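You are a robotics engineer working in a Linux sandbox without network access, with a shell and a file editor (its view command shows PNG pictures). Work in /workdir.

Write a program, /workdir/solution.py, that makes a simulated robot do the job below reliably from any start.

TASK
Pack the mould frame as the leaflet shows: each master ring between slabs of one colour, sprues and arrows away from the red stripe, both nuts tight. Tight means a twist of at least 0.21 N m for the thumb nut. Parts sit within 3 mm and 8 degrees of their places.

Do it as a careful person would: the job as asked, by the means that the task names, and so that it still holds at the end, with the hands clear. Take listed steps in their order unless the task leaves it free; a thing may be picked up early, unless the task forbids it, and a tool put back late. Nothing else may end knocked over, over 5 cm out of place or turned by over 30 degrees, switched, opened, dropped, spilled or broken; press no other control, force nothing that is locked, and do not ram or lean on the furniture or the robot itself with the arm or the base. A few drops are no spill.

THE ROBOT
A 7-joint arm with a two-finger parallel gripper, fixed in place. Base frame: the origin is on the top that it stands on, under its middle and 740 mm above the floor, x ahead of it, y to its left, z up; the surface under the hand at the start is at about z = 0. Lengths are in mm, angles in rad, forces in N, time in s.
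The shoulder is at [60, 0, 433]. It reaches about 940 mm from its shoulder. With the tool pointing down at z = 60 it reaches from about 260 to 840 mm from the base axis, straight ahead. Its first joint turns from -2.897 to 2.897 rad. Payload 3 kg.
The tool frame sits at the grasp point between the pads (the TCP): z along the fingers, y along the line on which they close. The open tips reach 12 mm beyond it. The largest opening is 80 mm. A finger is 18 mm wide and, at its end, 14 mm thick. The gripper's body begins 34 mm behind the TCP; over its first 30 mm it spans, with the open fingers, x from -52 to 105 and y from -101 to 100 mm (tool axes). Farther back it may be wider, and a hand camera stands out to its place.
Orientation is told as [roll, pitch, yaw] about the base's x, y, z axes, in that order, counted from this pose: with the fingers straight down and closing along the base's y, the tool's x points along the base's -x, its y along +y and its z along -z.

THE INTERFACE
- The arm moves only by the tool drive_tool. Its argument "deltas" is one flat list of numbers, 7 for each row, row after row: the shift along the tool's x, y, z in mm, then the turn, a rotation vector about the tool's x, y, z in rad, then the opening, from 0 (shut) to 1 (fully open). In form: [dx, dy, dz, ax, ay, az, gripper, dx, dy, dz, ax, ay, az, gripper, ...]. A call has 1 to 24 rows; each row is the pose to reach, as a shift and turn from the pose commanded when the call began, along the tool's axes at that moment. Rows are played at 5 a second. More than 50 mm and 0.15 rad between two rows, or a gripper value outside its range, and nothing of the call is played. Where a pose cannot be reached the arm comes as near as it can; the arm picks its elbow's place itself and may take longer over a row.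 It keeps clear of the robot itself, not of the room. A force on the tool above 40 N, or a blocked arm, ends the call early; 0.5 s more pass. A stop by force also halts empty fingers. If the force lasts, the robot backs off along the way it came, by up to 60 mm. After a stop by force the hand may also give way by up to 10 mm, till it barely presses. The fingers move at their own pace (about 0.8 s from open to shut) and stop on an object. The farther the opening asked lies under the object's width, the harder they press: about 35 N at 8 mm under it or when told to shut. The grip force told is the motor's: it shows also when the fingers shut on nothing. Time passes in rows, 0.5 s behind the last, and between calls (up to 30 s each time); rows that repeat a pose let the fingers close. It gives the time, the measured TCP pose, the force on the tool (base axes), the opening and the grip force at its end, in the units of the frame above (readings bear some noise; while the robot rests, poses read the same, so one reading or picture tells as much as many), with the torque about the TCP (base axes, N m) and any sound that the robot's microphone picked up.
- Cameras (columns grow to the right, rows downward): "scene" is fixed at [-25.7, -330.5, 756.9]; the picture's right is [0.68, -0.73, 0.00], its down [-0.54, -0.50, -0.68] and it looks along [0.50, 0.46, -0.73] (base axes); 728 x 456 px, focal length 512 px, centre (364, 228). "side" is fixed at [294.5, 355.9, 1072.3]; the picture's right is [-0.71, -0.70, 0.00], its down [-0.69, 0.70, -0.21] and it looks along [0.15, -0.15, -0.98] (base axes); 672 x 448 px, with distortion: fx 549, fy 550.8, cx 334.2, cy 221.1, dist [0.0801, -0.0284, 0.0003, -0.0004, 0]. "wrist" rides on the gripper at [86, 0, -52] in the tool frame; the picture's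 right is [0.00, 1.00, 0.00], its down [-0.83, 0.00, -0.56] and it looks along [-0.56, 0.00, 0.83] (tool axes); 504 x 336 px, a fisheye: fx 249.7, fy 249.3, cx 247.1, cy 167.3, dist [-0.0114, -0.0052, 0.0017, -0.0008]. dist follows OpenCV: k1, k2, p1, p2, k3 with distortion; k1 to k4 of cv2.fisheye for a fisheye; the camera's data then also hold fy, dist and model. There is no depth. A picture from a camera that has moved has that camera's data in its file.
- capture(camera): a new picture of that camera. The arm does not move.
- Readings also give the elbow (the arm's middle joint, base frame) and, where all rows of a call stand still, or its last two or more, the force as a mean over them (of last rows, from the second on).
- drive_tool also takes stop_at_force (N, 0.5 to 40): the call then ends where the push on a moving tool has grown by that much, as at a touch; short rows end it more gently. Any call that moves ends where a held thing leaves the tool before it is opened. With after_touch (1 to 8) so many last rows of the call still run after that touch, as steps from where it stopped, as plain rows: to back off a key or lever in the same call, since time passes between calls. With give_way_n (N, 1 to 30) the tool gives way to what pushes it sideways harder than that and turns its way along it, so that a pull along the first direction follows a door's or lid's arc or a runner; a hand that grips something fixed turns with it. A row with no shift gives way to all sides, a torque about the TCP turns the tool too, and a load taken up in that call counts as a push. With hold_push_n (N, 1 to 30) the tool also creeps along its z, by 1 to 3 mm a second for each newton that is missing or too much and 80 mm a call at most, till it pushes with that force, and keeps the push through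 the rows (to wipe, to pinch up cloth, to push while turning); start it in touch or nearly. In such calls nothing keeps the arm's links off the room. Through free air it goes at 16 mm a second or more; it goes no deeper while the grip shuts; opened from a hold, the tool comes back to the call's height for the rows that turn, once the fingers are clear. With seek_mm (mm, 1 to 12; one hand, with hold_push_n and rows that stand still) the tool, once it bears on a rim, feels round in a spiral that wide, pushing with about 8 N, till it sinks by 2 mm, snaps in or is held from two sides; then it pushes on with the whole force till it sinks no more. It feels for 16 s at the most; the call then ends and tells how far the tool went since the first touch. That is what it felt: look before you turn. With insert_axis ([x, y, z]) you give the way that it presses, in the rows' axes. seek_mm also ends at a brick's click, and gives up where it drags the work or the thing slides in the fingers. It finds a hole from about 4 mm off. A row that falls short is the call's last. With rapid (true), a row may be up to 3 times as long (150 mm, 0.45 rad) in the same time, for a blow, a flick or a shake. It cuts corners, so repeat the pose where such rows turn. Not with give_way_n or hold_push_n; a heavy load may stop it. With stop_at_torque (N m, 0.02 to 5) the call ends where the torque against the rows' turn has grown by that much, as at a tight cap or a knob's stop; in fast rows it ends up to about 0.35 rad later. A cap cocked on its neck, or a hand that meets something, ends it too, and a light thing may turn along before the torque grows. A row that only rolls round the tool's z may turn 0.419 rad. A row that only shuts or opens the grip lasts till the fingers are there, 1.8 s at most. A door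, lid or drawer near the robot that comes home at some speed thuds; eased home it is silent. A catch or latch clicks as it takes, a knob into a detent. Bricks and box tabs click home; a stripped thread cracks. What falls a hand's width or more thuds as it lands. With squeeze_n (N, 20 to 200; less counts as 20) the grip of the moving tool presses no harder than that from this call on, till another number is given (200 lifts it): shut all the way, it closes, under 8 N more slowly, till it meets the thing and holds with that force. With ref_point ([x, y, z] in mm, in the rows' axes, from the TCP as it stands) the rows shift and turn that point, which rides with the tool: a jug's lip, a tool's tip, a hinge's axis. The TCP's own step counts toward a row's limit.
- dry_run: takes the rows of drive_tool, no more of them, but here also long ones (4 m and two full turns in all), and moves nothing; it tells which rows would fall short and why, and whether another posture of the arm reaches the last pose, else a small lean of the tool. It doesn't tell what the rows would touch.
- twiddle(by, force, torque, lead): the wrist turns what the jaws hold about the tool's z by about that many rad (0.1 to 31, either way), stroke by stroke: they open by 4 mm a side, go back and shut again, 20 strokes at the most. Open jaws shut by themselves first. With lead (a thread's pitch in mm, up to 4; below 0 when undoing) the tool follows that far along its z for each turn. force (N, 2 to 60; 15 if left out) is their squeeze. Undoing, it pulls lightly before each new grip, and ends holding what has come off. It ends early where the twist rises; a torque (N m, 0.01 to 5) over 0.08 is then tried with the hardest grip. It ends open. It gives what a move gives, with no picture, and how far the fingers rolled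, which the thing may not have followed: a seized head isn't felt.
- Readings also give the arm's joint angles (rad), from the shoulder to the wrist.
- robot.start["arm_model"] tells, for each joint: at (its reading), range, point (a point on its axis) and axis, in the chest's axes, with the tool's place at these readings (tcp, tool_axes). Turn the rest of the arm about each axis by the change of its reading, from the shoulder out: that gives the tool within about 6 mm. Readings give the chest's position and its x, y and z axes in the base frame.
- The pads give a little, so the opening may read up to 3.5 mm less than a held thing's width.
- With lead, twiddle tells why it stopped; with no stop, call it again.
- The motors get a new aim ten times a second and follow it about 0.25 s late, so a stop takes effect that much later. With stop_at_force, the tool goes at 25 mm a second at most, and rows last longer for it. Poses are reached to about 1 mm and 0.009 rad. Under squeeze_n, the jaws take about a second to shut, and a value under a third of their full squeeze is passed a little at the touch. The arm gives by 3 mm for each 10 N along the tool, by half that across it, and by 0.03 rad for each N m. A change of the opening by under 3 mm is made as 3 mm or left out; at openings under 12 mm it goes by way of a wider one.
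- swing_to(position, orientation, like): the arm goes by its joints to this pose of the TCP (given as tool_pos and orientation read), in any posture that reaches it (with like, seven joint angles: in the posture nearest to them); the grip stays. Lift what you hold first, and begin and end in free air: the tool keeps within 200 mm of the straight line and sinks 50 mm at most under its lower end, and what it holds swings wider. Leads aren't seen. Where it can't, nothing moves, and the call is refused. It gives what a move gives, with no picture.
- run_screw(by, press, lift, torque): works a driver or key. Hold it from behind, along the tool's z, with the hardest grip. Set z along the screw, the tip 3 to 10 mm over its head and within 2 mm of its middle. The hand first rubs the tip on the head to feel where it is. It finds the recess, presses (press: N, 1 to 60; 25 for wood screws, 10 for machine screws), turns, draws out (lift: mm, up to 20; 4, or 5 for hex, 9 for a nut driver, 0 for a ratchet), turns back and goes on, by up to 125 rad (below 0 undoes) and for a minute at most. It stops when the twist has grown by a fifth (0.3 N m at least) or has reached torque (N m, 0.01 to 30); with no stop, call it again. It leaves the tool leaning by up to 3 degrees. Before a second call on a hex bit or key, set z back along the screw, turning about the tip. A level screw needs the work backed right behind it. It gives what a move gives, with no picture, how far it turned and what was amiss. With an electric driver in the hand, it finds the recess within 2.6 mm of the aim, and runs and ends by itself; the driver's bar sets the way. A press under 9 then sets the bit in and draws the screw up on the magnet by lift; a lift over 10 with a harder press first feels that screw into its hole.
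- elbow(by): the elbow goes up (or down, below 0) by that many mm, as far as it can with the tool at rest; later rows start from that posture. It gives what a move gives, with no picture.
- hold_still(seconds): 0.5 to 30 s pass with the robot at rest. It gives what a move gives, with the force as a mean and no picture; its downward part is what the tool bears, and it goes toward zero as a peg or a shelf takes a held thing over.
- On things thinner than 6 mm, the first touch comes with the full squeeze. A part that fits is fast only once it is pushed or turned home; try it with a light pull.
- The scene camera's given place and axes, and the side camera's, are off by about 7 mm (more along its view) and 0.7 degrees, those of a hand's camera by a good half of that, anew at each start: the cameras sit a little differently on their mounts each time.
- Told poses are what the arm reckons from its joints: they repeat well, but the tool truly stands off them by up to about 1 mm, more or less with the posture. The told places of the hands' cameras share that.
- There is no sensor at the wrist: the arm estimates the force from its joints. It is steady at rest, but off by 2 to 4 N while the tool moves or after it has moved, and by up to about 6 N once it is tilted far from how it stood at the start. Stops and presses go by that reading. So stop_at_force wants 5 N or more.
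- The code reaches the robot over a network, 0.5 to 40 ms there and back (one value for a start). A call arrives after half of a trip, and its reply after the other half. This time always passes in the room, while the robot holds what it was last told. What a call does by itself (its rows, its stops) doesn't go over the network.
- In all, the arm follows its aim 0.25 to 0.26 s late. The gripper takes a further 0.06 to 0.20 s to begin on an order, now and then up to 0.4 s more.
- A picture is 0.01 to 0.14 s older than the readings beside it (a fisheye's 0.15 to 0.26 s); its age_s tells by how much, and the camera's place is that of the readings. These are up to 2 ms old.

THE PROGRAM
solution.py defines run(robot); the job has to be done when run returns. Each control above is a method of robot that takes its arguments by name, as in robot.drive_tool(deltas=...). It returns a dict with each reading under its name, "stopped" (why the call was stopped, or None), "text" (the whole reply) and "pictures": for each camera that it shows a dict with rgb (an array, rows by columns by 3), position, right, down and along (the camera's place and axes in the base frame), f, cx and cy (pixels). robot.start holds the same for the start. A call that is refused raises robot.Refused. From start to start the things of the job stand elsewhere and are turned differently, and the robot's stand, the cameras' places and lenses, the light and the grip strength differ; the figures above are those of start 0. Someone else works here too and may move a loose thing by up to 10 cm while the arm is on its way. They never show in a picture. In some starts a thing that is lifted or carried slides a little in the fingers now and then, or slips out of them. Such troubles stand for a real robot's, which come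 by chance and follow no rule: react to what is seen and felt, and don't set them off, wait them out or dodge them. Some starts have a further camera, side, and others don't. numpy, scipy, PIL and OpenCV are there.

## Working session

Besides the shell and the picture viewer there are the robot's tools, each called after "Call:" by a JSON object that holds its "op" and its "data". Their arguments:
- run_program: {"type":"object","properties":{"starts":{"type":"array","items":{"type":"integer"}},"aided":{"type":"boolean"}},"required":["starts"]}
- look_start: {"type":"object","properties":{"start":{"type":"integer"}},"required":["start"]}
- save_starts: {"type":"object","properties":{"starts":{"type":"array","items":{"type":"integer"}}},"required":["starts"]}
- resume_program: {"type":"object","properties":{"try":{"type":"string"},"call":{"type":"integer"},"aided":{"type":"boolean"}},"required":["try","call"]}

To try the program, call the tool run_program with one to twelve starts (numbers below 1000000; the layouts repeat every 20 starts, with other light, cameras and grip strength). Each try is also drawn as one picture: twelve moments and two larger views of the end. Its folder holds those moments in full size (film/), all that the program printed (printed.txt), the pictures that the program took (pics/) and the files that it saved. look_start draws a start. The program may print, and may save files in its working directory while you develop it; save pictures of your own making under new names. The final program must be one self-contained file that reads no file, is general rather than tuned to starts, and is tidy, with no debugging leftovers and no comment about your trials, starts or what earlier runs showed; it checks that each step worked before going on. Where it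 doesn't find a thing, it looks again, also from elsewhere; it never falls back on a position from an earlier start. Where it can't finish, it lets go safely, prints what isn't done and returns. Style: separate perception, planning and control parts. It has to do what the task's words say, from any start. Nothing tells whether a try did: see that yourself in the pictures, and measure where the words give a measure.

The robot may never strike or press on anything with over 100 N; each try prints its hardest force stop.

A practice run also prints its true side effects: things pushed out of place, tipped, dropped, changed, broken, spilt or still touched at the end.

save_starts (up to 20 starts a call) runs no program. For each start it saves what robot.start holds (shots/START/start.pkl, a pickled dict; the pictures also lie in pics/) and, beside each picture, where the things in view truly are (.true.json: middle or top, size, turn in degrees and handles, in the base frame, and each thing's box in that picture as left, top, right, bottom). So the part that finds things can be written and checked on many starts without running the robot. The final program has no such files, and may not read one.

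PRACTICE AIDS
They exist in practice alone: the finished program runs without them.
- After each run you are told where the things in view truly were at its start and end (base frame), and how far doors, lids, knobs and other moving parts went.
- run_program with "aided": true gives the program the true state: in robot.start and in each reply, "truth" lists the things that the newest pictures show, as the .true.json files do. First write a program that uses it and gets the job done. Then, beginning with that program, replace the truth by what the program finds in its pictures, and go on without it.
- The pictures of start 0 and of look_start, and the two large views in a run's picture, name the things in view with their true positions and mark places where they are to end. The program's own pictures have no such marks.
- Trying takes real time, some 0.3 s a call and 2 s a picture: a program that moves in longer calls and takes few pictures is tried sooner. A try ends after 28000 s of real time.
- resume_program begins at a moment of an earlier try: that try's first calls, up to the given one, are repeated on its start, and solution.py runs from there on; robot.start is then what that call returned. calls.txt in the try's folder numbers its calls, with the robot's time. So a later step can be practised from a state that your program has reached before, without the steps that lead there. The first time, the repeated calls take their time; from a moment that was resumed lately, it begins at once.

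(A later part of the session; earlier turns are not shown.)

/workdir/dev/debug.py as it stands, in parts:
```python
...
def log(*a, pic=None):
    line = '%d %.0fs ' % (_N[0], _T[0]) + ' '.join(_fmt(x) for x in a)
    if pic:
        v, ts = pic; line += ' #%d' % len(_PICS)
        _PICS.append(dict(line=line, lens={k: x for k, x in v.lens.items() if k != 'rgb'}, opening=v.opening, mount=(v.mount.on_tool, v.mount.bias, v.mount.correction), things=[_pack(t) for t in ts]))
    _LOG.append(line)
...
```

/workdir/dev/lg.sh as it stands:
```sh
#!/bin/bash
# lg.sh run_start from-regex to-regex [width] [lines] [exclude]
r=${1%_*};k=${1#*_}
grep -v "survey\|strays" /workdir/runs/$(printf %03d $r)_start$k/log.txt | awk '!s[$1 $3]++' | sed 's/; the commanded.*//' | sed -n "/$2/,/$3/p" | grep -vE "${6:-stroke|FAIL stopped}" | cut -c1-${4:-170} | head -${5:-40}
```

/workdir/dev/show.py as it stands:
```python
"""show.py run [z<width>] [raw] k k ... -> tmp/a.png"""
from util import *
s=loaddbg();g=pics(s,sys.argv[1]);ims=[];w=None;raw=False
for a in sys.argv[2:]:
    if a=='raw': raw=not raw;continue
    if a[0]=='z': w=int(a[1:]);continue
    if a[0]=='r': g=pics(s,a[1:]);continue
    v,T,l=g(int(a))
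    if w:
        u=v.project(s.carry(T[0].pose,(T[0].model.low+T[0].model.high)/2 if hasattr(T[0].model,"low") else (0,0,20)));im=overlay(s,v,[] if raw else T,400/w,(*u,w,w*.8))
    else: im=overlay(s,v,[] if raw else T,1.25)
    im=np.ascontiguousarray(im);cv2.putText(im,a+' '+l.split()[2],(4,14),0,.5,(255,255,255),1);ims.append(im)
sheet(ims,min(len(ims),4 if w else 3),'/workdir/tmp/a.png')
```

View /workdir/tmp/a.png

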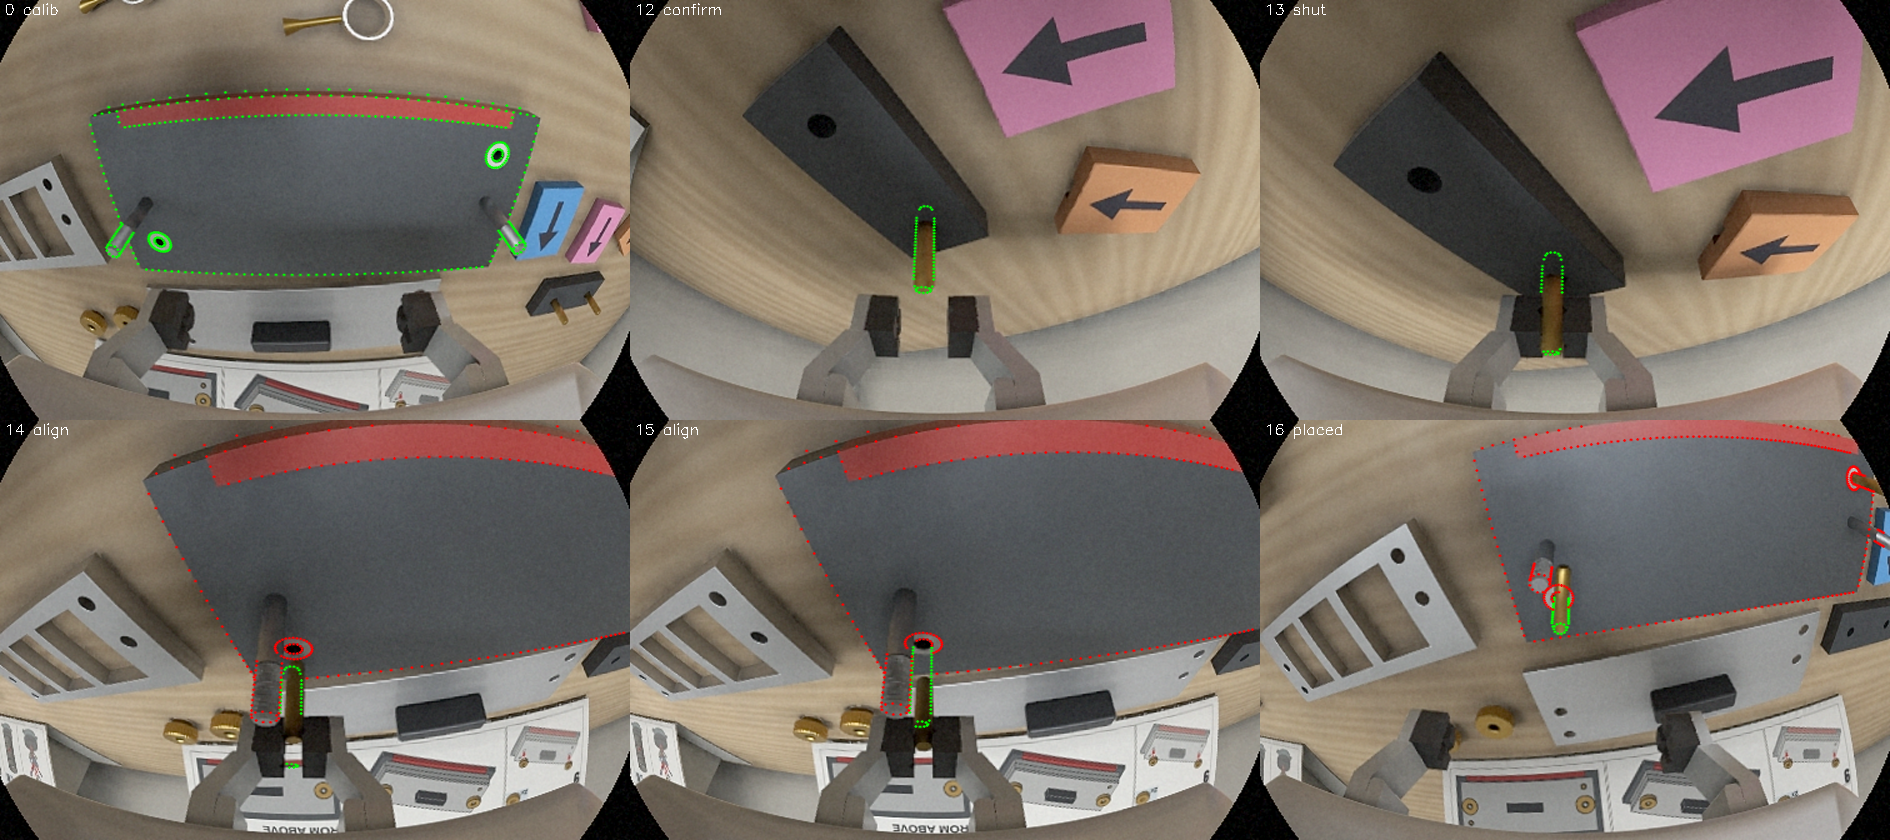

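```bash
cd /workdir && sed -n '/^7[0-9] /p;/^8[0-9] /p;/^9[0-9] /p' runs/059_start388/replies.txt | sed 's/ q \[.*//' | cut -c1-200; python3 dev/show.py 59_388 z90 raw 11 12 13 14 15 8 9 7 raw 11 12 13 14 15 8 9 7
```

```text
71 drive_tool {} rows 8 t 133.3 p [358.7, 750.7, 72.1] o [-0.002, -0.311, 0.998] F [0.2, -0.3, 1.0] M [0.02, 0.05, -0.08] g 17.5 0.1
72 drive_tool {'stop_at_force': 12} rows 6 t 135.1 p [358.6, 750.9, 61.4] o [-0.002, -0.311, 0.998] F [2.0, 0.3, 1.3] M [0.02, 0.24, 0.01] g 17.5 0.0
74 drive_tool {'stop_at_force': 10} rows 8 t 137.3 p [360.3, 752.4, 36.5] o [-0.002, -0.311, 0.998] F [0.6, -0.2, 1.1] M [0.09, -0.04, 0.06] g 17.5 0.1
75 drive_tool {} rows 3 t 138.6 p [360.3, 752.4, 36.6] o [-0.002, -0.311, 0.998] F [0.5, -0.3, 1.0] M [0.09, -0.05, 0.05] g 7.0 38.3
77 drive_tool {} rows 2 t 139.6 p [360.4, 753.5, 56.4] o [-0.002, -0.311, 0.998] F [0.1, 1.6, -0.3] M [-0.09, -0.08, -0.19] g 7.0 39.1
78 drive_tool {} rows 24 t 145.0 p [288.0, 435.8, 60.7] o [-0.012, -0.279, 0.033] F [0.7, 0.4, -1.3] M [0.0, -0.04, 0.02] g 6.2 39.0
79 drive_tool {} rows 9 t 147.3 p [272.3, 367.2, 59.1] o [-0.005, -0.309, -0.181] F [0.8, -0.3, 2.9] M [-0.2, -0.19, -0.01] g 6.2 39.0
81 drive_tool {} rows 4 t 148.9 p [272.8, 369.1, 58.5] o [0.002, -0.31, -0.183] F [-1.4, -0.3, 18.9] M [-0.23, -0.4, -0.03] g 6.2 39.1
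82 drive_tool {} rows 4 t 150.3 p [272.5, 369.2, 58.2] o [0.002, -0.312, -0.183] F [-0.7, -0.9, 18.6] M [-0.14, -0.36, -0.04] g 6.2 38.6
83 drive_tool {} rows 4 t 151.6 p [272.8, 369.4, 58.1] o [0.0, -0.312, -0.183] F [-0.8, 0.2, 18.3] M [-0.3, -0.33, -0.1] g 6.2 39.9
84 drive_tool {} rows 4 t 152.9 p [272.7, 369.0, 58.0] o [0.0, -0.31, -0.181] F [-0.5, -0.3, 15.9] M [-0.15, -0.28, -0.02] g 6.2 38.9
85 drive_tool {} rows 4 t 154.2 p [273.0, 369.0, 58.0] o [0.0, -0.312, -0.183] F [-0.3, -0.7, 15.0] M [-0.15, -0.39, -0.01] g 6.2 39.3
86 drive_tool {} rows 2 t 155.2 p [272.0, 369.3, 57.2] o [0.002, -0.31, -0.183] F [-2.7, -0.3, 20.6] M [-0.2, -0.46, 0.03] g 6.2 39.6
87 drive_tool {} rows 13 t 158.3 p [272.7, 369.4, 56.6] o [0.0, -0.312, -0.183] F [-1.4, -0.9, 18.9] M [-0.11, -0.38, 0.0] g 6.2 39.0
88 drive_tool {} rows 13 t 161.4 p [272.7, 369.1, 55.8] o [0.002, -0.312, -0.181] F [-0.6, -0.7, 15.6] M [0.0, -0.28, 0.13] g 6.5 39.1
89 drive_tool {} rows 13 t 164.5 p [272.5, 369.2, 54.3] o [0.0, -0.312, -0.181] F [-0.7, -0.2, 11.6] M [0.03, -0.37, 0.11] g 6.5 39.2
90 drive_tool {} rows 1 t 165.2 p [272.7, 369.0, 54.4] o [0.002, -0.311, -0.18] F [0.0, 0.5, 6.9] M [0.09, -0.3, 0.13] g 6.5 38.8
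91 drive_tool {} rows 5 t 166.8 p [272.7, 367.4, 61.2] o [-0.003, -0.309, -0.18] F [0.2, -0.7, -1.8] M [0.0, -0.26, -0.14] g 6.5 39.0
93 drive_tool {} rows 4 t 168.4 p [273.0, 367.6, 67.1] o [-0.003, -0.307, -0.18] F [-0.7, -0.2, -0.1] M [-0.03, -0.12, -0.06] g 6.5 39.1
94 drive_tool {} rows 2 t 169.3 p [272.9, 367.7, 65.3] o [-0.005, -0.309, -0.18] F [0.7, -1.4, 0.3] M [0.16, 0.0, -0.02] g 6.5 39.1
95 drive_tool {} rows 2 t 170.2 p [272.8, 367.6, 63.0] o [-0.005, -0.309, -0.18] F [-0.1, -1.0, -0.2] M [0.08, -0.08, 0.0] g 6.5 39.1
96 drive_tool {} rows 2 t 171.1 p [273.0, 367.5, 61.0] o [-0.003, -0.309, -0.18] F [0.9, -0.9, 0.2] M [0.11, 0.07, 0.01] g 6.5 38.9
97 drive_tool {} rows 2 t 172.1 p [272.9, 367.7, 59.2] o [-0.003, -0.309, -0.18] F [1.8, -1.0, -0.6] M [0.1, 0.11, 0.05] g 6.5 38.8
98 drive_tool {} rows 2 t 173.0 p [272.8, 367.8, 57.5] o [-0.003, -0.309, -0.18] F [1.1, -0.9, -0.4] M [0.1, 0.01, 0.01] g 6.5 39.2
99 drive_tool {} rows 2 t 173.9 p [272.9, 367.8, 55.4] o [-0.003, -0.309, -0.18] F [0.5, -0.8, -0.2] M [0.07, -0.03, 0.04] g 6.5 38.7
```

View /workdir/tmp/a.png

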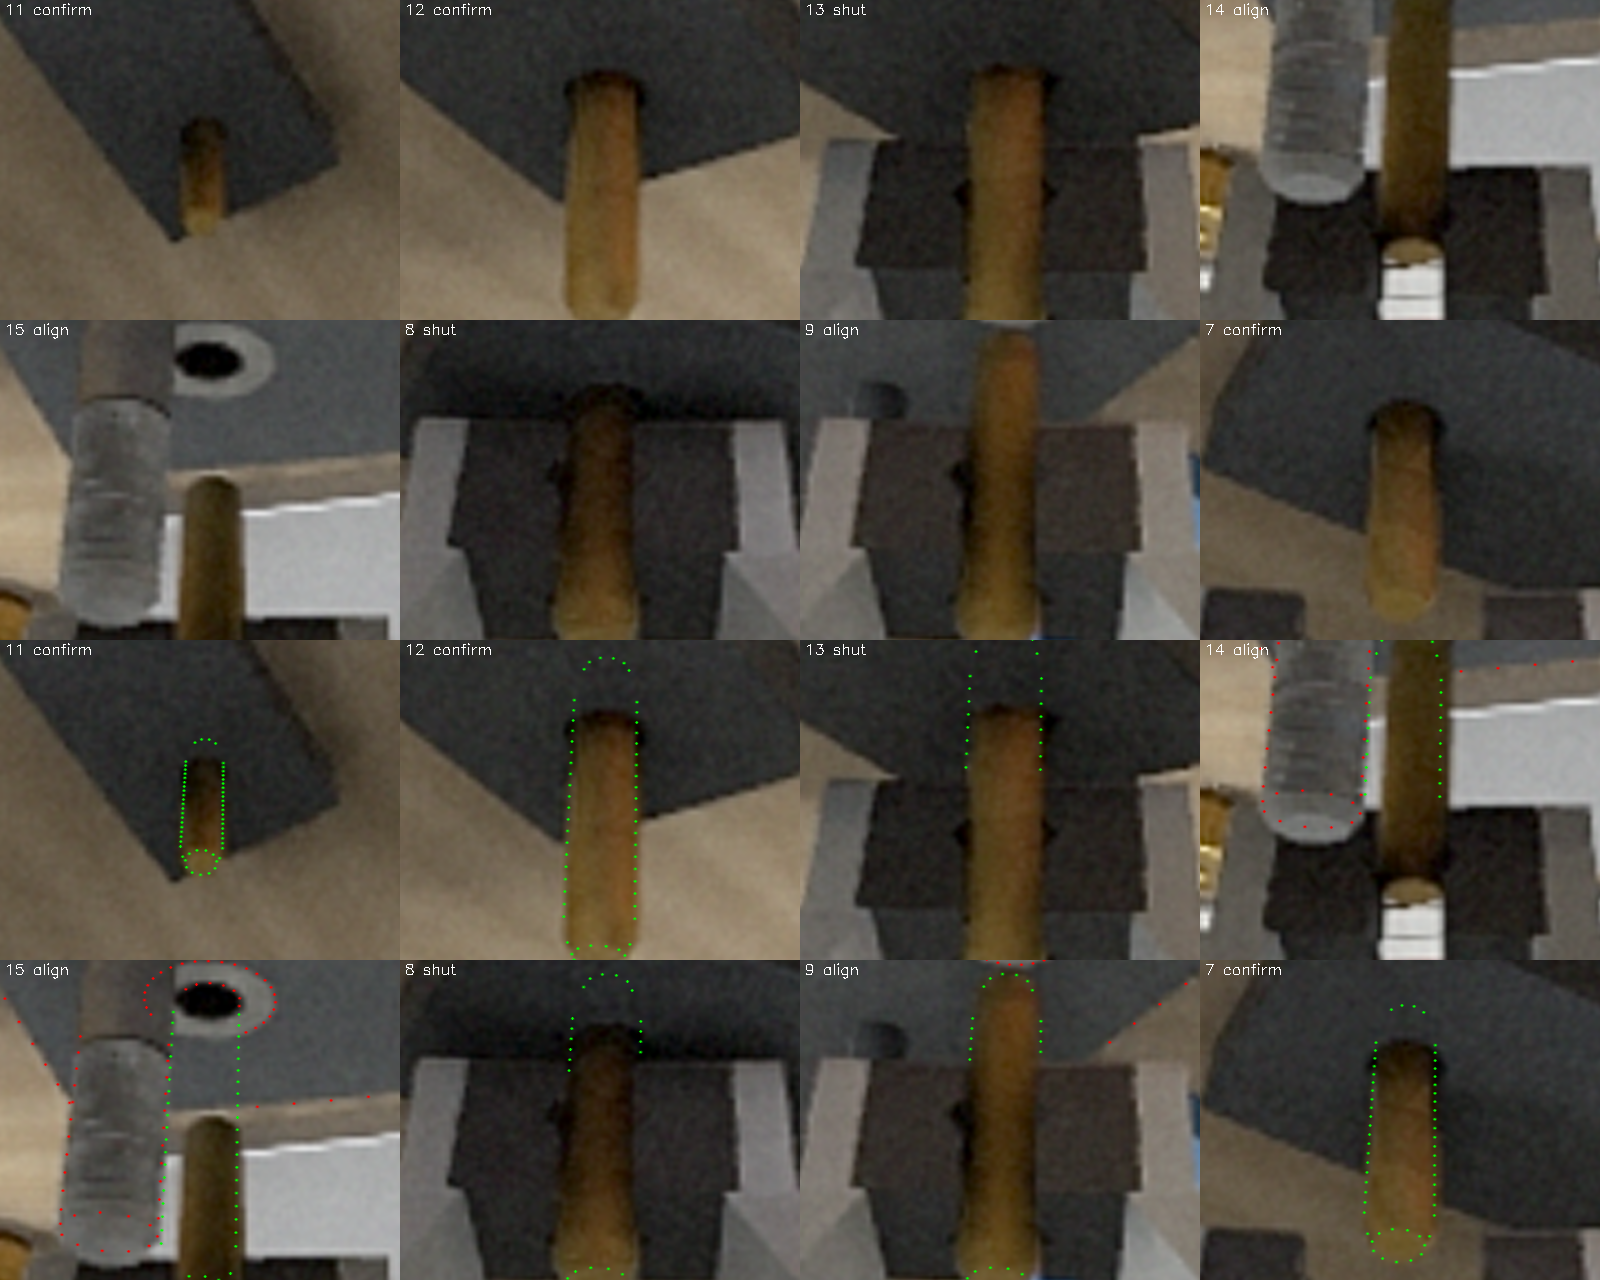

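```bash
cd /workdir && dev/lg.sh 59_3083 "== step 6" "== step 9" 170 40; echo; dev/lg.sh 59_2004 "== step 7" "== step 8" 170 40;  grep -v "survey\|strays" runs/059_start2004/log.txt | sed -n '/== step 11/,/== step 12/p' | cut -c1-150 | grep -v " stray "; echo; grep -v "survey\|strays" runs/059_start3081/log.txt | sed -n '/== step 10/,/== step 11/p' | cut -c1-170
```

```text
257 371s == step 6 master ring real 523
260 378s confirm master ring [] #46
270 389s stray master ring [462.1 -84.5 2.8|yaw 69.3 tilt 15.1] 0.44 0.47 0.56 0.70 #47
270 389s stock master ring [462.9 -82.1 0.0|yaw 71.4 tilt 0.0] 0.53 0.78
273 413s confirm master ring [] #53
277 416s follow master ring [('master ring', '[50.1 -52.4 0.0|yaw -23.8 tilt 0.0]', '0.55'), ('master ring', '[0.46 0.03 0.00|0 0 8]', '0.52')]
283 426s stray master ring [462.7 -82.6 0.0|yaw 71.0 tilt 0.0] 0.47 0.45 0.56 0.72 #54
283 426s stock master ring [461.9 -82.1 0.0|yaw 71.8 tilt 0.0] 0.56 0.89
286 446s confirm master ring [('master ring', '[0.35 -1.19 0.00|0 0 4]', '0.79', '0.87')] #60
286 446s grasp 5.93 [0.0 0.0 13.8|yaw 107.2 tilt 180.0]
289 451s confirm master ring [-0.09 0.43 0.00|0 0 -4] 0.77 0.83 #61
292 455s shut 21.80 [-0.03 -0.03 0.08|-2 2 12] 0.56 #62
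297 468s inhand [0.02 -0.09 0.06|-2 -1 16] 0.67 [-0.03 -0.08 0.03|-2 -1 15] 0.66 
297 468s align [-0.01 0.05 -0.61|-1 2 -14] mould [0.03 -0.32 -0.86|8 3 2] 0.67 #63
300 472s sunk 0.36 (-0.90 2.40 -1.20)
306 478s placed [0.46 -0.12 -0.07|-0 -0 -6] 0.82 0.79 #64
306 478s == step 7 master ring real 649
309 486s confirm master ring [('master ring', '[0.44 0.07 0.00|0 0 3]', '0.73', '0.91')] #65
309 486s grasp 4.02 [0.0 0.0 13.8|yaw 90.0 tilt 180.0]
312 491s confirm master ring [-0.08 0.37 0.00|0 0 -0] 0.75 0.81 #66
315 494s shut 22.00 [-0.03 -0.02 0.24|1 -1 5] 0.49 #67
320 507s inhand [-0.08 0.05 -0.14|-6 0 28] 0.43 [-0.09 0.05 -0.31|-7 0 30] 0.42 
320 507s align [-0.62 -0.04 0.05|-2 5 -31] mould [-0.15 -0.41 -0.25|3 -1 -0] 0.62 #68
327 515s sunk 0.25 (-1.60 0.80 0.30)
333 522s placed [0.10 -0.57 0.15|2 -0 -18] 0.57 0.40 #69
333 522s == step 8 master ring real 691
336 530s confirm master ring [('master ring', '[-0.03 2.19 0.00|0 0 1]', '0.50', '0.84')] #70
336 530s grasp 6.54 [0.0 0.0 13.8|yaw 72.8 tilt 180.0]
339 535s confirm master ring [-0.10 -1.45 0.00|0 0 -20] 0.79 0.84 #71
342 539s shut 21.80 [0.04 0.05 -0.25|3 2 6] 0.62 #72
346 550s inhand [0.00 -0.22 -0.01|-3 1 -11] 0.70 [0.04 -0.10 -0.08|-3 1 -11] 0.70 
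346 550s align [0.06 -1.39 -0.51|-1 6 6] mould [-0.91 0.11 -0.80|9 -4 -2] 0.57 #73
351 556s sunk -0.16 (-2.40 0.40 -0.20)
357 563s placed [-0.75 -0.38 -0.02|-0 -0 30] 0.84 0.79 #74
357 563s == step 9 window frame real 737

257 362s == step 7 master ring real 504
260 370s confirm master ring [('master ring', '[-0.10 0.27 0.00|0 0 22]', '0.83', '0.91')] #41
260 370s grasp 4.78 [0.0 0.0 13.8|yaw 90.0 tilt 180.0]
263 375s confirm master ring [-0.07 0.38 0.00|0 0 -27] 0.82 0.86 #42
266 378s shut 22.00 [0.09 0.03 -0.16|-1 0 -17] 0.79 #43
270 388s inhand [0.11 -0.01 -0.03|-1 -0 -27] 0.65 [0.11 0.02 -0.05|-1 -0 -27] 0.63 
270 388s align [-0.20 -0.59 -0.18|2 2 26] mould [0.02 -0.14 -0.49|2 1 1] 0.72 #44
274 393s sunk 0.63 (-0.50 -2.20 2.50)
280 400s placed [0.63 -0.24 0.19|2 0 0] 0.71 0.47 #45
280 400s == step 8 master ring real 543
394 552s == step 11 orange cover real 708
397 556s confirm orange cover [('orange cover', '[-0.14 0.25 0.00|0 0 -7]', '0.89', '0.73')] #64
397 556s fetch [0.0 0.0 16.4|yaw -0.0 tilt 160.0] [797.2 335.0 0.0|yaw -164.0 tilt 0.0] [725.2 317.0 0.0|yaw -164.0 tilt 0.0] tools [797.2 335.0 16.4|
401 566s confirm orange cover [-0.63 -0.29 0.00|0 0 6] 0.83 0.58 #65
404 570s shut 57.70 [-0.07 0.28 0.25|-3 -2 -1] 0.76 #66
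407 574s inhand [0.11 0.07 -0.30|-1 11 -3] 0.85 [0.19 0.09 -0.44|-1 11 -2] 0.86 
420 592s confirm orange cover [('orange cover', '[0.60 -1.03 0.00|0 0 4]', '0.95', '0.86')] #67
420 592s grasp 3.87 [0.0 0.0 16.0|yaw 90.0 tilt 180.0]
423 597s confirm orange cover [-0.16 -0.14 0.00|0 0 5] 0.82 0.77 #68
426 601s shut 42.70 [-0.08 0.12 0.39|3 -2 3] 0.88 #69
429 607s inhand [0.07 0.10 -0.07|0 -2 -2] 0.93 [0.08 0.13 -0.10|0 -2 -2] 0.94 
429 607s align [-0.14 -0.66 -0.08|3 1 4] mould [-0.45 -0.23 -0.27|-0 1 1] 0.71 #70
433 612s sunk 0.07 (-1.60 -3.00 1.30)
442 622s pressed 5.29 (-3.00 -1.80 10.90)
443 623s FAIL the orange cover stands proud
444 623s recover 13.60 [532.9 117.0 77.7|yaw -45.0 tilt 179.8] #71
454 636s mould [-0.11 -0.25 0.00|0 0 0] 0.58 0.56
462 667s pressed 5.39 (-3.10 -3.50 15.50)
463 668s FAIL the orange cover stands proud
464 668s recover 13.60 [532.7 117.1 77.4|yaw 105.2 tilt 179.8] #78
474 680s mould [-0.34 -0.29 0.00|0 0 -1] 0.58 0.56
482 712s pressed 4.99 (-4.60 -2.80 12.90)
483 713s FAIL the orange cover stands proud
484 713s recover 14.30 [532.5 117.1 78.1|yaw -44.6 tilt 179.8] #85
494 726s mould [-0.30 -0.17 0.00|0 0 0] 0.58 0.56
502 756s pressed 5.29 (-1.50 -4.50 15.00)
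503 756s FAIL the orange cover stands proud
504 756s recover 14.30 [532.5 117.0 77.5|yaw 105.3 tilt 179.9] #92
514 768s mould [-0.37 -0.19 0.00|0 0 0] 0.57 0.54
522 795s pressed 4.99 (-5.50 -4.00 15.60)
523 796s FAIL the orange cover stands proud
524 796s recover 14.00 [532.8 116.9 77.8|yaw -44.7 tilt 179.7] #99
534 808s mould [-0.47 -0.20 0.00|0 0 1] 0.56 0.51
542 839s pressed 5.49 (-2.80 -2.20 13.80)
543 840s FAIL the orange cover stands proud
544 840s recover 14.30 [532.9 117.0 77.9|yaw 105.2 tilt 180.0] #106
554 852s mould [-0.37 -0.08 0.00|0 0 -0] 0.59 0.55
563 880s pressed -0.31 (-1.10 -2.10 6.40)
564 881s == step 12 blue cover real 1147

379 532s == step 10 pink cover real 713
382 537s confirm pink cover [('pink cover', '[0.67 1.40 0.00|0 0 2]', '0.97', '0.92')] #62
382 537s grasp 6.85 [0.0 0.0 16.0|yaw 180.0 tilt 180.0]
385 542s confirm pink cover [0.26 -0.56 0.00|0 0 0] 0.78 0.77 #63
388 546s shut 58.10 [-0.34 -0.06 0.69|5 2 -1] 0.86 #64
391 552s inhand [0.18 -0.01 0.04|0 -4 6] 0.80 [0.16 -0.01 0.03|0 -4 6] 0.80 
391 552s align [0.67 -0.05 -1.10|-0 2 -8] mould [-0.63 0.03 -0.76|1 1 -1] 0.59 #65
399 561s caught 0.00 2.27 [0.16 -0.17 -2.27|-4 -1 -1] (-1.30 -3.40 6.10) (0.30 0.10 0.16)
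400 563s !! drive_tool stopped in row 6: the force on the tool passed its limit at 40 N (the readings are from after the stop); the commanded pose is now the measured one
400 563s FAIL stopped in row 6: the force on the tool passed its limit at 40 N (the readings are from after the stop); the commanded pose is now the measured one
401 563s recover 58.10 [537.7 195.1 50.8|yaw 44.8 tilt 179.7] #66
404 569s inhand [0.13 -0.00 0.05|-0 -2 1] 0.80 [0.10 -0.00 0.03|-0 -2 1] 0.80 
423 593s stray pink cover [696.8 314.8 0.0|yaw -121.5 tilt 0.0] 0.94 0.94 0.72 0.93 #67
423 593s stray pink cover [696.8 314.8 0.0|yaw -121.5 tilt 0.0] 0.94 0.94 0.72 0.93 #68
423 593s stray pink cover [696.8 314.8 0.0|yaw -121.5 tilt 0.0] 0.94 0.94 0.72 0.93 #69
426 611s confirm pink cover [('pink cover', '[0.08 0.01 0.00|0 -0 -4]', '0.90', '0.92')] #73
426 611s grasp 6.86 [0.0 0.0 16.0|yaw 180.0 tilt 180.0]
429 616s confirm pink cover [-0.05 0.06 0.00|0 0 -1] 0.80 0.78 #74
432 620s shut 58.10 [-0.07 -0.07 0.02|1 -0 -6] 0.89 #75
435 625s inhand [0.37 -0.02 0.21|-0 2 -3] 0.89 [0.29 -0.02 0.16|-0 2 -3] 0.90 
435 625s align [0.44 -0.27 -1.33|2 -1 -1] mould [-0.03 0.12 -0.47|-1 3 -1] 0.60 #76
443 635s sunk -0.10 (-0.20 -0.80 1.70)
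453 646s pressed -0.02 (-1.60 -0.50 5.00)
458 651s placed [-0.55 0.10 -0.32|-2 2 -0] 0.86 0.91 #77
458 651s == step 11 orange cover real 874
```

```bash
cd /workdir && python3 dev/show.py 59_3083 z130 raw 66 67 68 69 raw 66 67 68 69 r59_2004 raw 43 44 45 70 raw 43 44 45 70
```

```text
(no output)
```

View /workdir/tmp/a.png

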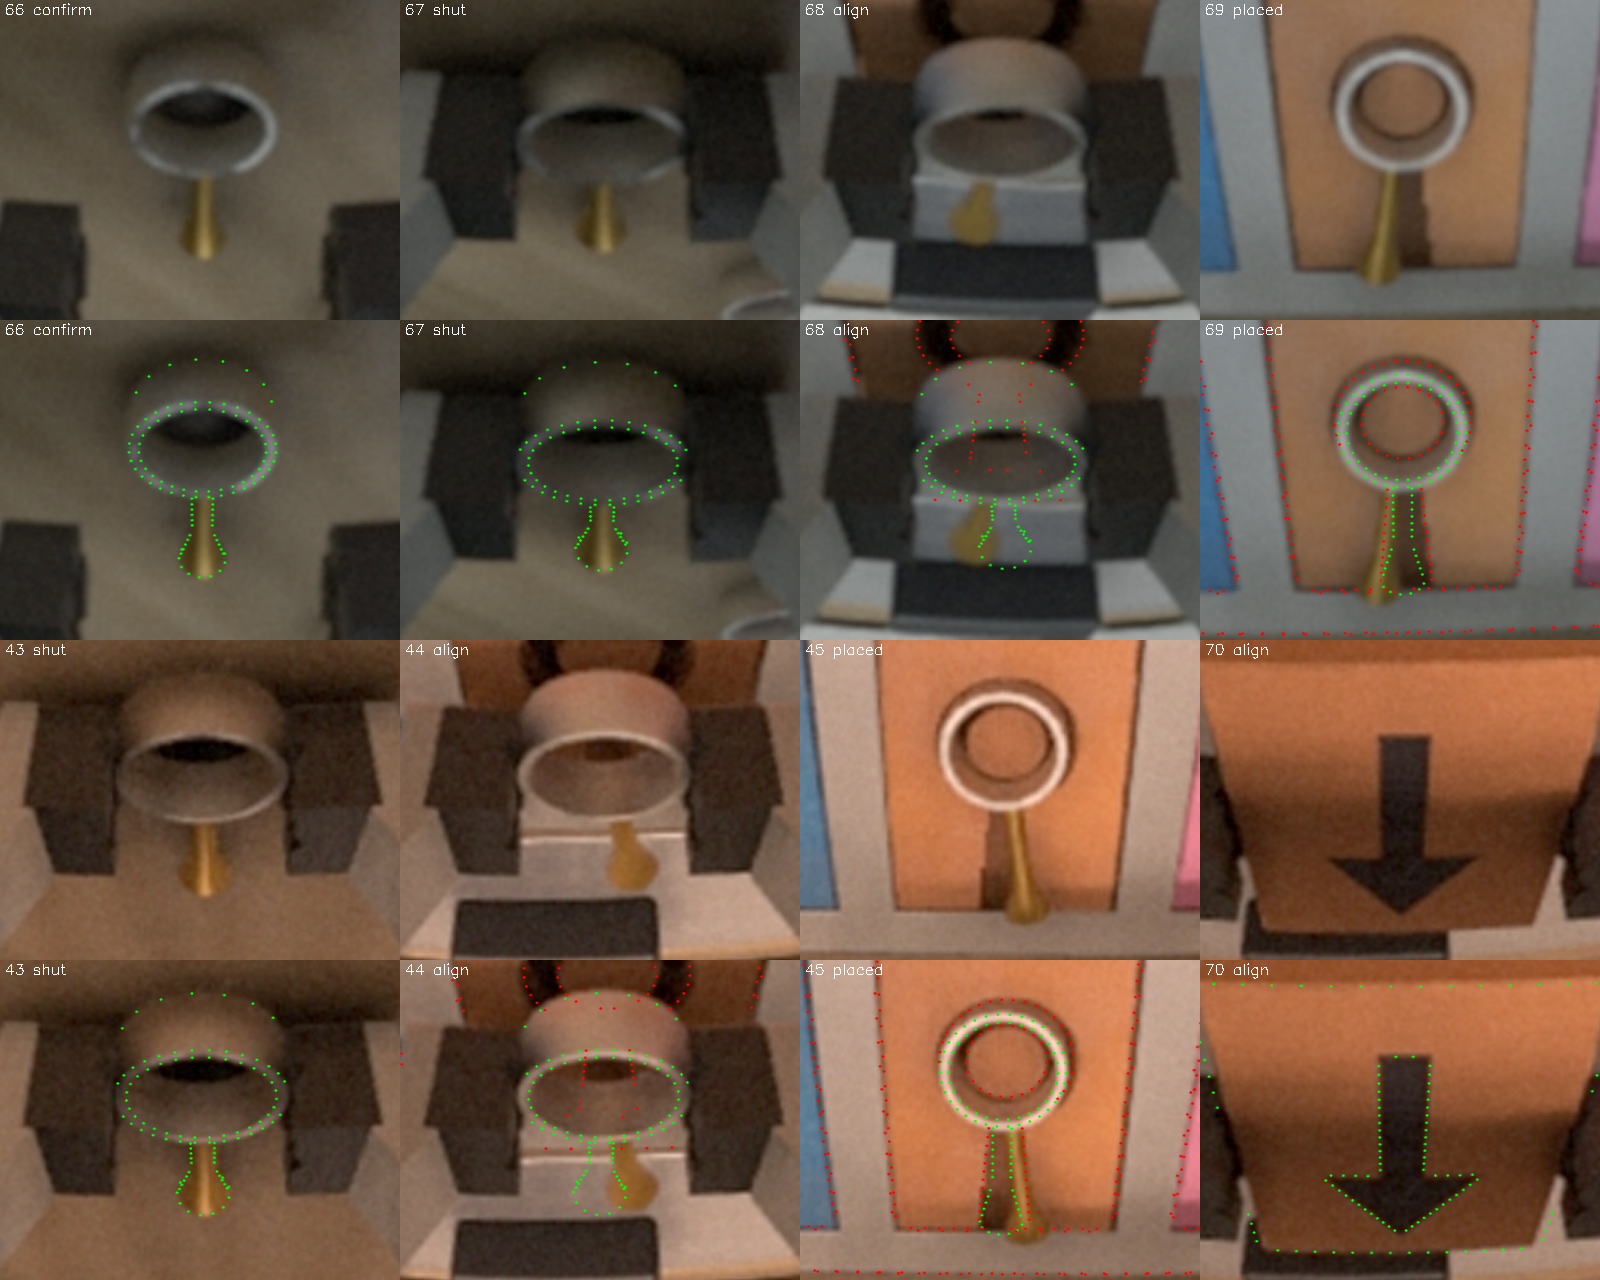

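```bash
cd /workdir && cat dev/util.py && python3 - <<'E'
import glob,re,numpy as np,collections
S=collections.defaultdict(list)
for f in sorted(glob.glob('runs/*/log.txt')):
    run=f.split('/')[1]
    if int(run[:3])<21: continue
    name=None;shut=None
    for l in open(f):
        if '== step' in l: name=' '.join(l.split()[5:7]); name=name.split()[-1]
        if ' shut ' in l: shut=l.split()[-2]
        if ' inhand ' in l:
            m=re.findall(r'\[([^\]]*)\] ([\d.]+)',l)
            if len(m)==2:
                S[name].append(float(m[0][1]))
                if 'SLID' in l or float(m[0][1])<0.55: print(run,l.split()[0],name,shut,m)
for k,v in S.items(): print(k,len(v),np.percentile(v,[5,50,95]))
E
```

```text
import numpy as np, cv2, pickle
def sheet(ims,cols,path,scale=1):
    h=max(i.shape[0] for i in ims); w=max(i.shape[1] for i in ims)
    rows=(len(ims)+cols-1)//cols
    S=np.zeros((rows*h,cols*w,3),np.uint8)
    for k,i in enumerate(ims):
        if i.ndim==2: i=np.dstack([i]*3)
        S[k//cols*h:k//cols*h+i.shape[0],k%cols*w:k%cols*w+i.shape[1]]=np.clip(i,0,255)
    if scale!=1: S=cv2.resize(S,None,fx=scale,fy=scale,interpolation=cv2.INTER_CUBIC if scale>1 else cv2.INTER_AREA)
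    cv2.imwrite(path,S[:,:,::-1])
import glob,types,sys
def load():
    m=types.ModuleType('sol'); sys.modules['sol']=m
    src=''.join(open(f).read() for f in sorted(glob.glob('/workdir/src/*.py')))
    open('/workdir/tmp/sol_cat.py','w').write(src)
    exec(compile(src,'/workdir/tmp/sol_cat.py','exec'),m.__dict__); return m
def overlay(s,view,things,sc=2,crop=None,gamma=.75,others=True):
    im=cv2.resize((255*(np.asarray(view.lens['rgb'])/255.)**gamma).astype(np.uint8),None,fx=sc,fy=sc,interpolation=cv2.INTER_CUBIC)
    for k,t in enumerate(things):
        _,px,_=s.visible_edges(view,t,[o for o in things if o is not t] if others else ())
        for p in px: cv2.circle(im,tuple(((p+.5)*sc*16-8).astype(int)),12,[(0,255,0),(255,0,0),(0,255,255),(255,255,0)][k%4],-1,cv2.LINE_AA,4)
    if crop is not None:
        x,y,w,h=[int(v*sc) for v in crop]; x=min(max(x-w//2,0),im.shape[1]-w);y=min(max(y-h//2,0),im.shape[0]-h); im=im[y:y+h,x:x+w]
    return im
np.set_printoptions(suppress=True,precision=2,linewidth=170)
def loaddbg():
    s=load(); exec(open('/workdir/dev/debug.py').read(),s.__dict__); return s
def rundir(n):
    n,_,k=str(n).partition('_');return glob.glob(f'/workdir/runs/{int(n):03d}_start'+(k or '*'))[0]
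def pics(s,n):
    d=rundir(n);D=pickle.load(open(d+'/dbg.pkl','rb'))
    import json,os
    F=sorted(glob.glob(d+'/pics/*_wrist.png'),key=lambda f:int(os.path.basename(f).split('_')[0]))
    J={}
    for f in F:
        j=json.load(open(f[:-3]+'json'));J[(tuple(j['position']),j['age_s'])]=f
    def get(k):
        p=D['pics'][k];m=s.Mount();m.on_tool,m.bias,m.correction=p['mount']
        lens=dict(p['lens']);lens['rgb']=cv2.imread(J[(tuple(lens['position']),lens['age_s'])])[:,:,::-1].copy()
        return s.View(lens,m,p['opening']),[s._unpack(t) for t in p['things'] if t[0]!='leaflet'],p['line']
    get.lines=[p['line'] for p in D['pics']];get.states=D['states']
    return get
023_start13 323 frame 0.72 [('0.12 1.95 -0.46|-5 1 -14', '0.37'), ('0.18 1.95 -1.17|-6 9 -15', '0.43')]
023_start14 496 cover 0.92 [('-0.13 -0.34 0.17|0 1 16', '0.08'), ('-0.12 -0.03 -6.27|0 -2 0', '0.81')]
023_start14 727 nut 0.20 [('0.03 0.24 -0.06|-0 -0 -0', '0.18'), ('0.36 0.06 -9.92|0 -0 -0', '0.23')]
023_start15 277 ring 0.73 [('0.18 -0.27 -0.31|-7 -2 0', '0.50'), ('0.13 0.08 -0.75|-4 -1 5', '0.50')]
023_start18 233 bed 0.70 [('0.45 -0.99 -0.58|-2 0 -9', '0.20'), ('0.02 0.49 -7.07|-19 -0 5', '0.83')]
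023_start18 561 cover 0.91 [('0.13 0.05 -0.16|0 -1 -2', '0.21'), ('-0.18 -0.08 -4.18|-0 -4 -3', '0.87')]
023_start18 743 nut 0.57 [('0.34 0.31 -0.19|1 1 -0', '0.52'), ('0.09 0.01 -0.27|-1 -2 0', '0.53')]
023_start18 757 nut 0.57 [('-0.72 0.81 -0.54|-1 -1 0', '0.18'), ('0.07 0.04 -2.72|1 1 -0', '0.55')]
023_start19 543 cover 0.89 [('-1.09 0.00 0.68|0 0 -16', '0.17'), ('-0.01 -0.01 -2.55|-1 -10 -7', '0.84')]
023_start28 72 pin 0.39 [('0.32 0.03 0.35|-0 0 -0', '0.60'), ('0.06 0.05 -0.98|0 -1 0', '0.93')]
023_start28 458 cover 0.85 [('-0.33 0.15 -0.09|-0 0 -4', '0.22'), ('-0.06 -0.14 -4.33|6 1 -16', '0.90')]
023_start28 693 nut 0.44 [('0.60 0.24 0.33|-0 -0 -0', '0.13'), ('0.02 -0.15 -4.44|-1 0 -0', '0.60')]
023_start31 517 nut 0.47 [('-0.07 0.77 -0.03|0 -0 0', '0.52'), ('0.12 0.30 -0.18|1 -2 0', '0.47')]
026_start0 120 pin 0.73 [('-0.01 -0.09 0.03|5 -2 -0', '0.53'), ('-0.08 -0.07 -0.01|6 -3 -0', '0.58')]
027_start1 410 cover 0.82 [('-0.57 0.05 0.40|-1 -5 -10', '0.22'), ('0.12 0.06 -2.57|-1 -5 -0', '0.86')]
027_start12 45 pin 0.36 [('0.35 0.09 -0.06|-0 -0 0', '0.46'), ('0.25 -0.06 -2.93|-0 -1 0', '0.67')]
027_start14 473 cover 0.91 [('-0.04 0.01 -0.08|0 -0 -6', '0.10'), ('0.28 0.02 -2.26|-0 1 -1', '0.91')]
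028_start0 63 pin 0.40 [('0.40 0.01 0.04|-0 -1 -0', '0.53'), ('0.35 0.10 0.11|-0 -1 -0', '0.53')]
028_start0 143 frame 0.71 [('0.39 -0.28 0.42|-2 3 1', '0.18'), ('1.12 -0.64 -2.55|-2 -1 6', '0.21')]
028_start0 177 frame 0.74 [('0.42 -0.62 -0.24|-2 -1 5', '0.16'), ('0.40 1.07 -10.10|1 -6 -8', '0.21')]
028_start0 211 frame 0.88 [('0.20 -0.20 0.01|6 -5 10', '0.26'), ('0.23 -0.29 -0.17|5 -6 10', '0.27')]
028_start7 928 nut 0.24 [('-0.43 0.01 -0.18|0 -2 1', '0.42'), ('-0.22 0.02 -0.50|-0 -2 -0', '0.43')]
028_start7 999 nut 0.38 [('0.06 0.12 -0.07|-1 2 2', '0.49'), ('0.16 0.12 0.03|-1 2 2', '0.51')]
028_start8 122 frame 0.77 [('0.57 -0.57 0.89|4 3 7', '0.26'), ('-0.11 0.11 -3.24|-0 2 -3', '0.26')]
030_start0 60 pin 0.47 [('-0.28 0.21 -0.10|1 1 0', '0.42'), ('-0.26 0.01 -0.26|2 1 0', '0.47')]
030_start13 976 nut 0.40 [('0.05 0.03 0.01|1 3 -2', '0.38'), ('0.06 0.19 0.31|1 3 -4', '0.37')]
030_start13 1007 nut 0.36 [('-0.08 0.45 -0.11|-0 -3 1', '0.46'), ('0.06 0.25 -0.14|-1 -3 1', '0.40')]
030_start13 1038 nut 0.41 [('-0.24 0.52 -0.13|-0 -3 3', '0.44'), ('-0.03 0.04 -0.01|-0 -2 0', '0.40')]
030_start13 1070 nut 0.48 [('0.09 -0.07 -0.06|0 2 -0', '0.45'), ('0.03 -0.05 -0.08|0 2 -0', '0.45')]
030_start13 1101 nut 0.49 [('0.06 -0.02 -0.07|0 2 0', '0.41'), ('0.00 -0.04 -0.13|0 2 0', '0.43')]
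030_start7 929 nut 0.00 [('0.15 -0.77 -0.12|0 2 7', '0.41'), ('-0.02 -0.78 -0.26|0 1 7', '0.42')]
030_start7 960 nut 0.42 [('-0.05 0.12 -0.13|0 3 -0', '0.41'), ('-0.09 0.11 -0.18|0 3 -0', '0.42')]
030_start7 1042 nut 0.45 [('0.12 -0.24 0.34|-7 -2 -0', '0.51'), ('0.06 -0.25 0.23|-7 -2 -0', '0.50')]
031_start22 77 pin 0.32 [('0.01 -0.16 0.11|0 0 -0', '0.50'), ('-0.07 -0.03 0.19|0 0 0', '0.49')]
031_start22 315 ring 0.64 [('-0.03 0.22 -0.02|2 1 6', '0.54'), ('0.05 0.09 -0.11|2 1 7', '0.52')]
031_start22 379 ring 0.61 [('-0.05 0.24 -0.00|2 0 7', '0.48'), ('0.07 0.14 -0.10|2 0 8', '0.46')]
031_start28 357 ring 0.73 [('0.15 0.35 0.08|-1 0 7', '0.52'), ('0.13 0.18 -0.04|-2 0 6', '0.50')]
031_start28 889 nut 0.64 [('-0.20 -0.02 -0.19|-1 1 0', '0.50'), ('0.05 -0.02 -0.38|-1 -2 -0', '0.57')]
031_start29 1019 nut 0.55 [('0.15 0.34 -0.06|-2 -1 -0', '0.50'), ('0.22 0.23 -0.12|-2 -2 -0', '0.47')]
031_start33 44 pin 0.45 [('0.05 0.13 -0.04|0 0 0', '0.40'), ('-0.10 -0.07 -12.23|-0 1 0', '0.67')]
031_start33 95 frame 0.92 [('-0.17 -0.31 0.07|-15 1 -9', '0.18'), ('-0.00 -0.16 -5.15|-7 -2 -2', '0.94')]
031_start33 251 bed 0.75 [('-0.14 -0.10 0.21|1 -0 54', '0.18'), ('-0.32 -0.10 -4.64|1 -17 2', '0.81')]
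031_start33 615 cover 0.84 [('0.17 -0.33 -0.28|1 -0 -13', '0.27'), ('0.08 0.36 -3.25|1 -1 2', '0.98')]
031_start36 267 bed 0.38 [('0.29 -0.00 -0.26|1 -1 1', '0.40'), ('0.55 -0.24 -0.46|0 -3 0', '0.39')]
031_start36 360 bed 0.39 [('-0.10 -0.20 -0.19|-0 1 7', '0.42'), ('-0.20 -0.24 -0.27|-1 1 7', '0.41')]
031_start36 375 bed 0.39 [('-0.15 -0.13 -0.06|0 3 -1', '0.43'), ('-0.15 -0.12 -0.07|0 3 -1', '0.43')]
031_start36 391 bed 0.39 [('-0.19 -0.03 -0.07|0 3 -0', '0.43'), ('-0.15 -0.06 -0.05|0 3 -0', '0.40')]
031_start36 408 bed 0.39 [('-0.15 0.08 0.07|-1 7 -1', '0.38'), ('-0.17 -0.08 0.04|-1 7 -3', '0.36')]
031_start36 454 bed 0.33 [('-0.00 -0.05 -0.06|-1 -1 7', '0.39'), ('-0.05 -0.07 -0.10|-1 -1 7', '0.39')]
031_start36 471 bed 0.33 [('0.02 -0.05 0.09|-0 11 -2', '0.39'), ('-0.08 -0.08 0.03|-0 11 -2', '0.39')]
031_start36 486 bed 0.33 [('-0.13 -0.02 0.02|-1 7 -2', '0.38'), ('-0.14 -0.03 0.01|-1 7 -2', '0.38')]
031_start36 502 bed 0.33 [('-0.33 -0.13 0.11|0 9 -3', '0.42'), ('-0.19 -0.10 0.20|0 8 -3', '0.42')]
031_start36 548 bed 0.36 [('-0.14 -0.11 -0.13|-0 -3 6', '0.41'), ('-0.12 -0.11 -0.13|-0 -3 6', '0.42')]
031_start36 564 bed 0.36 [('0.12 0.07 0.11|-1 4 -4', '0.40'), ('0.05 0.04 0.08|-1 4 -4', '0.41')]
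031_start36 579 bed 0.36 [('0.06 0.03 0.07|-1 2 3', '0.40'), ('0.03 0.01 0.05|-1 2 3', '0.40')]
031_start36 595 bed 0.36 [('-0.30 -0.00 0.01|-0 2 5', '0.35'), ('-0.16 0.02 0.05|-0 3 3', '0.37')]
031_start36 641 bed 0.33 [('0.02 -0.15 -0.09|0 0 -1', '0.35'), ('-0.13 -0.22 -0.20|1 1 -2', '0.35')]
031_start36 652 bed 0.33 [('0.07 0.10 0.14|-0 6 4', '0.44'), ('0.02 0.09 0.11|-0 7 3', '0.46')]
031_start36 662 bed 0.33 [('-0.11 -0.08 -0.03|-1 5 0', '0.44'), ('-0.14 -0.09 -0.05|-1 5 0', '0.44')]
032_start36 26 bed 0.64 [('-0.17 0.48 0.03|-3 0 -3', '0.60'), ('1.44 -0.07 -1.83|-4 3 -6', '0.81')]
032_start36 90 bed 0.53 [('0.31 0.05 -0.18|-3 -11 -3', '0.51'), ('-0.66 -0.01 -9.84|-2 -0 -3', '0.56')]
034_start41 861 nut 0.56 [('0.09 -0.06 -0.13|2 2 -0', '0.48'), ('0.12 -0.02 -0.23|-3 -2 0', '0.56')]
034_start45 165 pin 0.30 [('-0.51 0.06 -0.30|0 -1 0', '0.50'), ('-0.71 0.09 -0.53|0 -0 0', '0.60')]
034_start45 716 cover 0.88 [('-0.01 -0.06 -0.12|1 -0 -3', '0.13'), ('0.03 0.17 -5.81|-2 0 -1', '0.98')]
034_start47 636 nut 0.53 [('0.12 0.04 -0.07|-2 0 0', '0.53'), ('0.07 -0.08 -0.15|-4 0 0', '0.53')]
034_start47 754 nut 0.57 [('0.46 0.05 -0.06|-2 1 -0', '0.52'), ('0.42 -0.07 -0.15|-2 1 -0', '0.52')]
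034_start50 120 pin 0.34 [('-0.32 0.54 0.12|-0 1 0', '0.54'), ('-0.31 0.53 0.75|-0 0 0', '0.54')]
034_start50 356 bed 0.68 [('-0.06 0.64 -0.31|1 -0 17', '0.16'), ('-0.21 -0.06 -5.86|1 0 -1', '0.70')]
034_start50 417 ring 0.53 [('-0.04 0.49 0.21|-1 0 7', '0.54'), ('0.01 0.31 0.11|-2 0 6', '0.52')]
034_start55 68 pin 0.45 [('0.17 -0.30 0.07|0 0 -0', '0.38'), ('0.40 0.06 0.06|3 0 0', '0.38')]
034_start55 849 nut 0.54 [('0.15 0.51 -0.01|-2 -1 0', '0.53'), ('0.26 0.28 -0.15|-2 -2 0', '0.53')]
034_start55 854 nut 0.54 [('-0.01 -0.06 -0.01|-1 -1 -0', '0.52'), ('0.02 -0.04 -0.01|-1 -1 0', '0.53')]
034_start59 853 nut 0.54 [('0.05 0.34 0.00|-2 -2 -0', '0.54'), ('0.15 0.22 -0.08|-3 -2 -0', '0.54')]
034_start59 1002 nut 0.47 [('0.08 -0.11 -0.07|-1 -0 -0', '0.51'), ('0.05 -0.11 -0.10|-2 -1 -0', '0.55')]
038_start50 172 cover 0.08 [('-0.18 0.09 0.07|4 -1 7', '0.12'), ('-0.20 0.11 -11.35|-1 0 -2', '0.16')]
042_start115 344 ring 0.38 [('-0.01 -0.17 -0.13|-6 -1 21', '0.46'), ('-0.10 -0.00 -0.44|-1 -1 3', '0.47')]
042_start115 564 cover 0.84 [('-0.12 -0.19 -0.18|0 0 -0', '0.26'), ('0.03 0.27 -5.62|-11 -0 1', '0.92')]
047_start115 801 nut 0.59 [('0.20 -0.06 -0.37|4 4 0', '0.52'), ('0.42 0.20 -0.42|-1 1 -0', '0.59')]
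059_start2004 339 frame 0.96 [('-0.66 0.50 -0.31|7 2 -1', '0.18'), ('-0.08 0.03 -4.66|2 -0 -1', '0.95')]
059_start248 694 nut 0.55 [('0.02 0.14 -0.09|-1 -0 0', '0.51'), ('0.10 0.10 -0.16|-1 -1 -0', '0.54')]
059_start3019 694 nut 0.46 [('-0.01 -0.07 -0.24|3 2 -0', '0.51'), ('0.35 0.26 -0.35|-1 -1 0', '0.54')]
059_start3027 714 nut 0.47 [('0.45 0.00 -0.05|-1 1 -0', '0.53'), ('0.38 -0.12 -0.16|-3 1 -0', '0.55')]
059_start3081 614 nut 0.58 [('0.08 0.31 -0.07|-2 -1 0', '0.52'), ('0.19 0.16 -0.20|-3 -2 0', '0.58')]
059_start3083 68 pin 0.24 [('0.23 0.09 -0.03|1 -1 0', '0.53'), ('0.22 0.06 -0.01|1 -1 0', '0.52')]
059_start3083 122 frame 0.86 [('-0.28 0.46 0.24|0 -2 -1', '0.12'), ('-0.03 0.05 -4.80|1 0 -4', '0.94')]
059_start3083 200 bed 0.70 [('-0.24 0.16 0.05|-0 0 7', '0.10'), ('-0.03 0.22 -5.98|2 4 -8', '0.74')]
059_start3083 320 ring 0.49 [('-0.08 0.05 -0.14|-6 0 28', '0.43'), ('-0.09 0.05 -0.31|-7 0 30', '0.42')]
059_start3097 237 bed 0.59 [('-0.10 -0.01 -0.09|0 -1 -2', '0.54'), ('0.07 0.02 -0.03|0 -2 -3', '0.58')]
059_start3097 260 bed 0.68 [('-0.11 1.10 -0.04|1 1 5', '0.18'), ('-0.27 -0.10 -5.84|1 -14 -3', '0.72')]
059_start3097 320 ring 0.57 [('-0.08 0.44 0.22|-2 -0 5', '0.49'), ('-0.00 0.28 0.16|-2 -0 6', '0.53')]
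059_start388 80 pin 0.49 [('-0.24 -0.32 -0.03|-0 0 -0', '0.30'), ('-0.36 -0.24 -2.52|-0 1 -0', '0.47')]
059_start388 92 pin 0.49 [('-0.10 -0.07 0.06|0 1 -0', '0.36'), ('0.05 -0.13 -15.46|1 -0 0', '0.48')]
059_start388 756 frame 0.95 [('0.82 0.18 0.03|-5 -3 -0', '0.24'), ('-0.13 -0.12 -5.65|5 5 -2', '0.98')]
059_start88 694 nut 0.55 [('-0.02 0.07 -0.10|-1 -3 -0', '0.52'), ('0.08 -0.16 -0.19|-0 -4 -0', '0.57')]
pin 126 [0.5   0.695 0.88 ]
frame 285 [0.82 0.94 0.98]
bed 173 [0.386 0.76  0.84 ]
ring 134 [0.54   0.75   0.8835]
cover 177 [0.268 0.84  0.97 ]
plate 40 [0.739  0.82   0.8705]
nut 106 [0.41 0.58 0.67]
```

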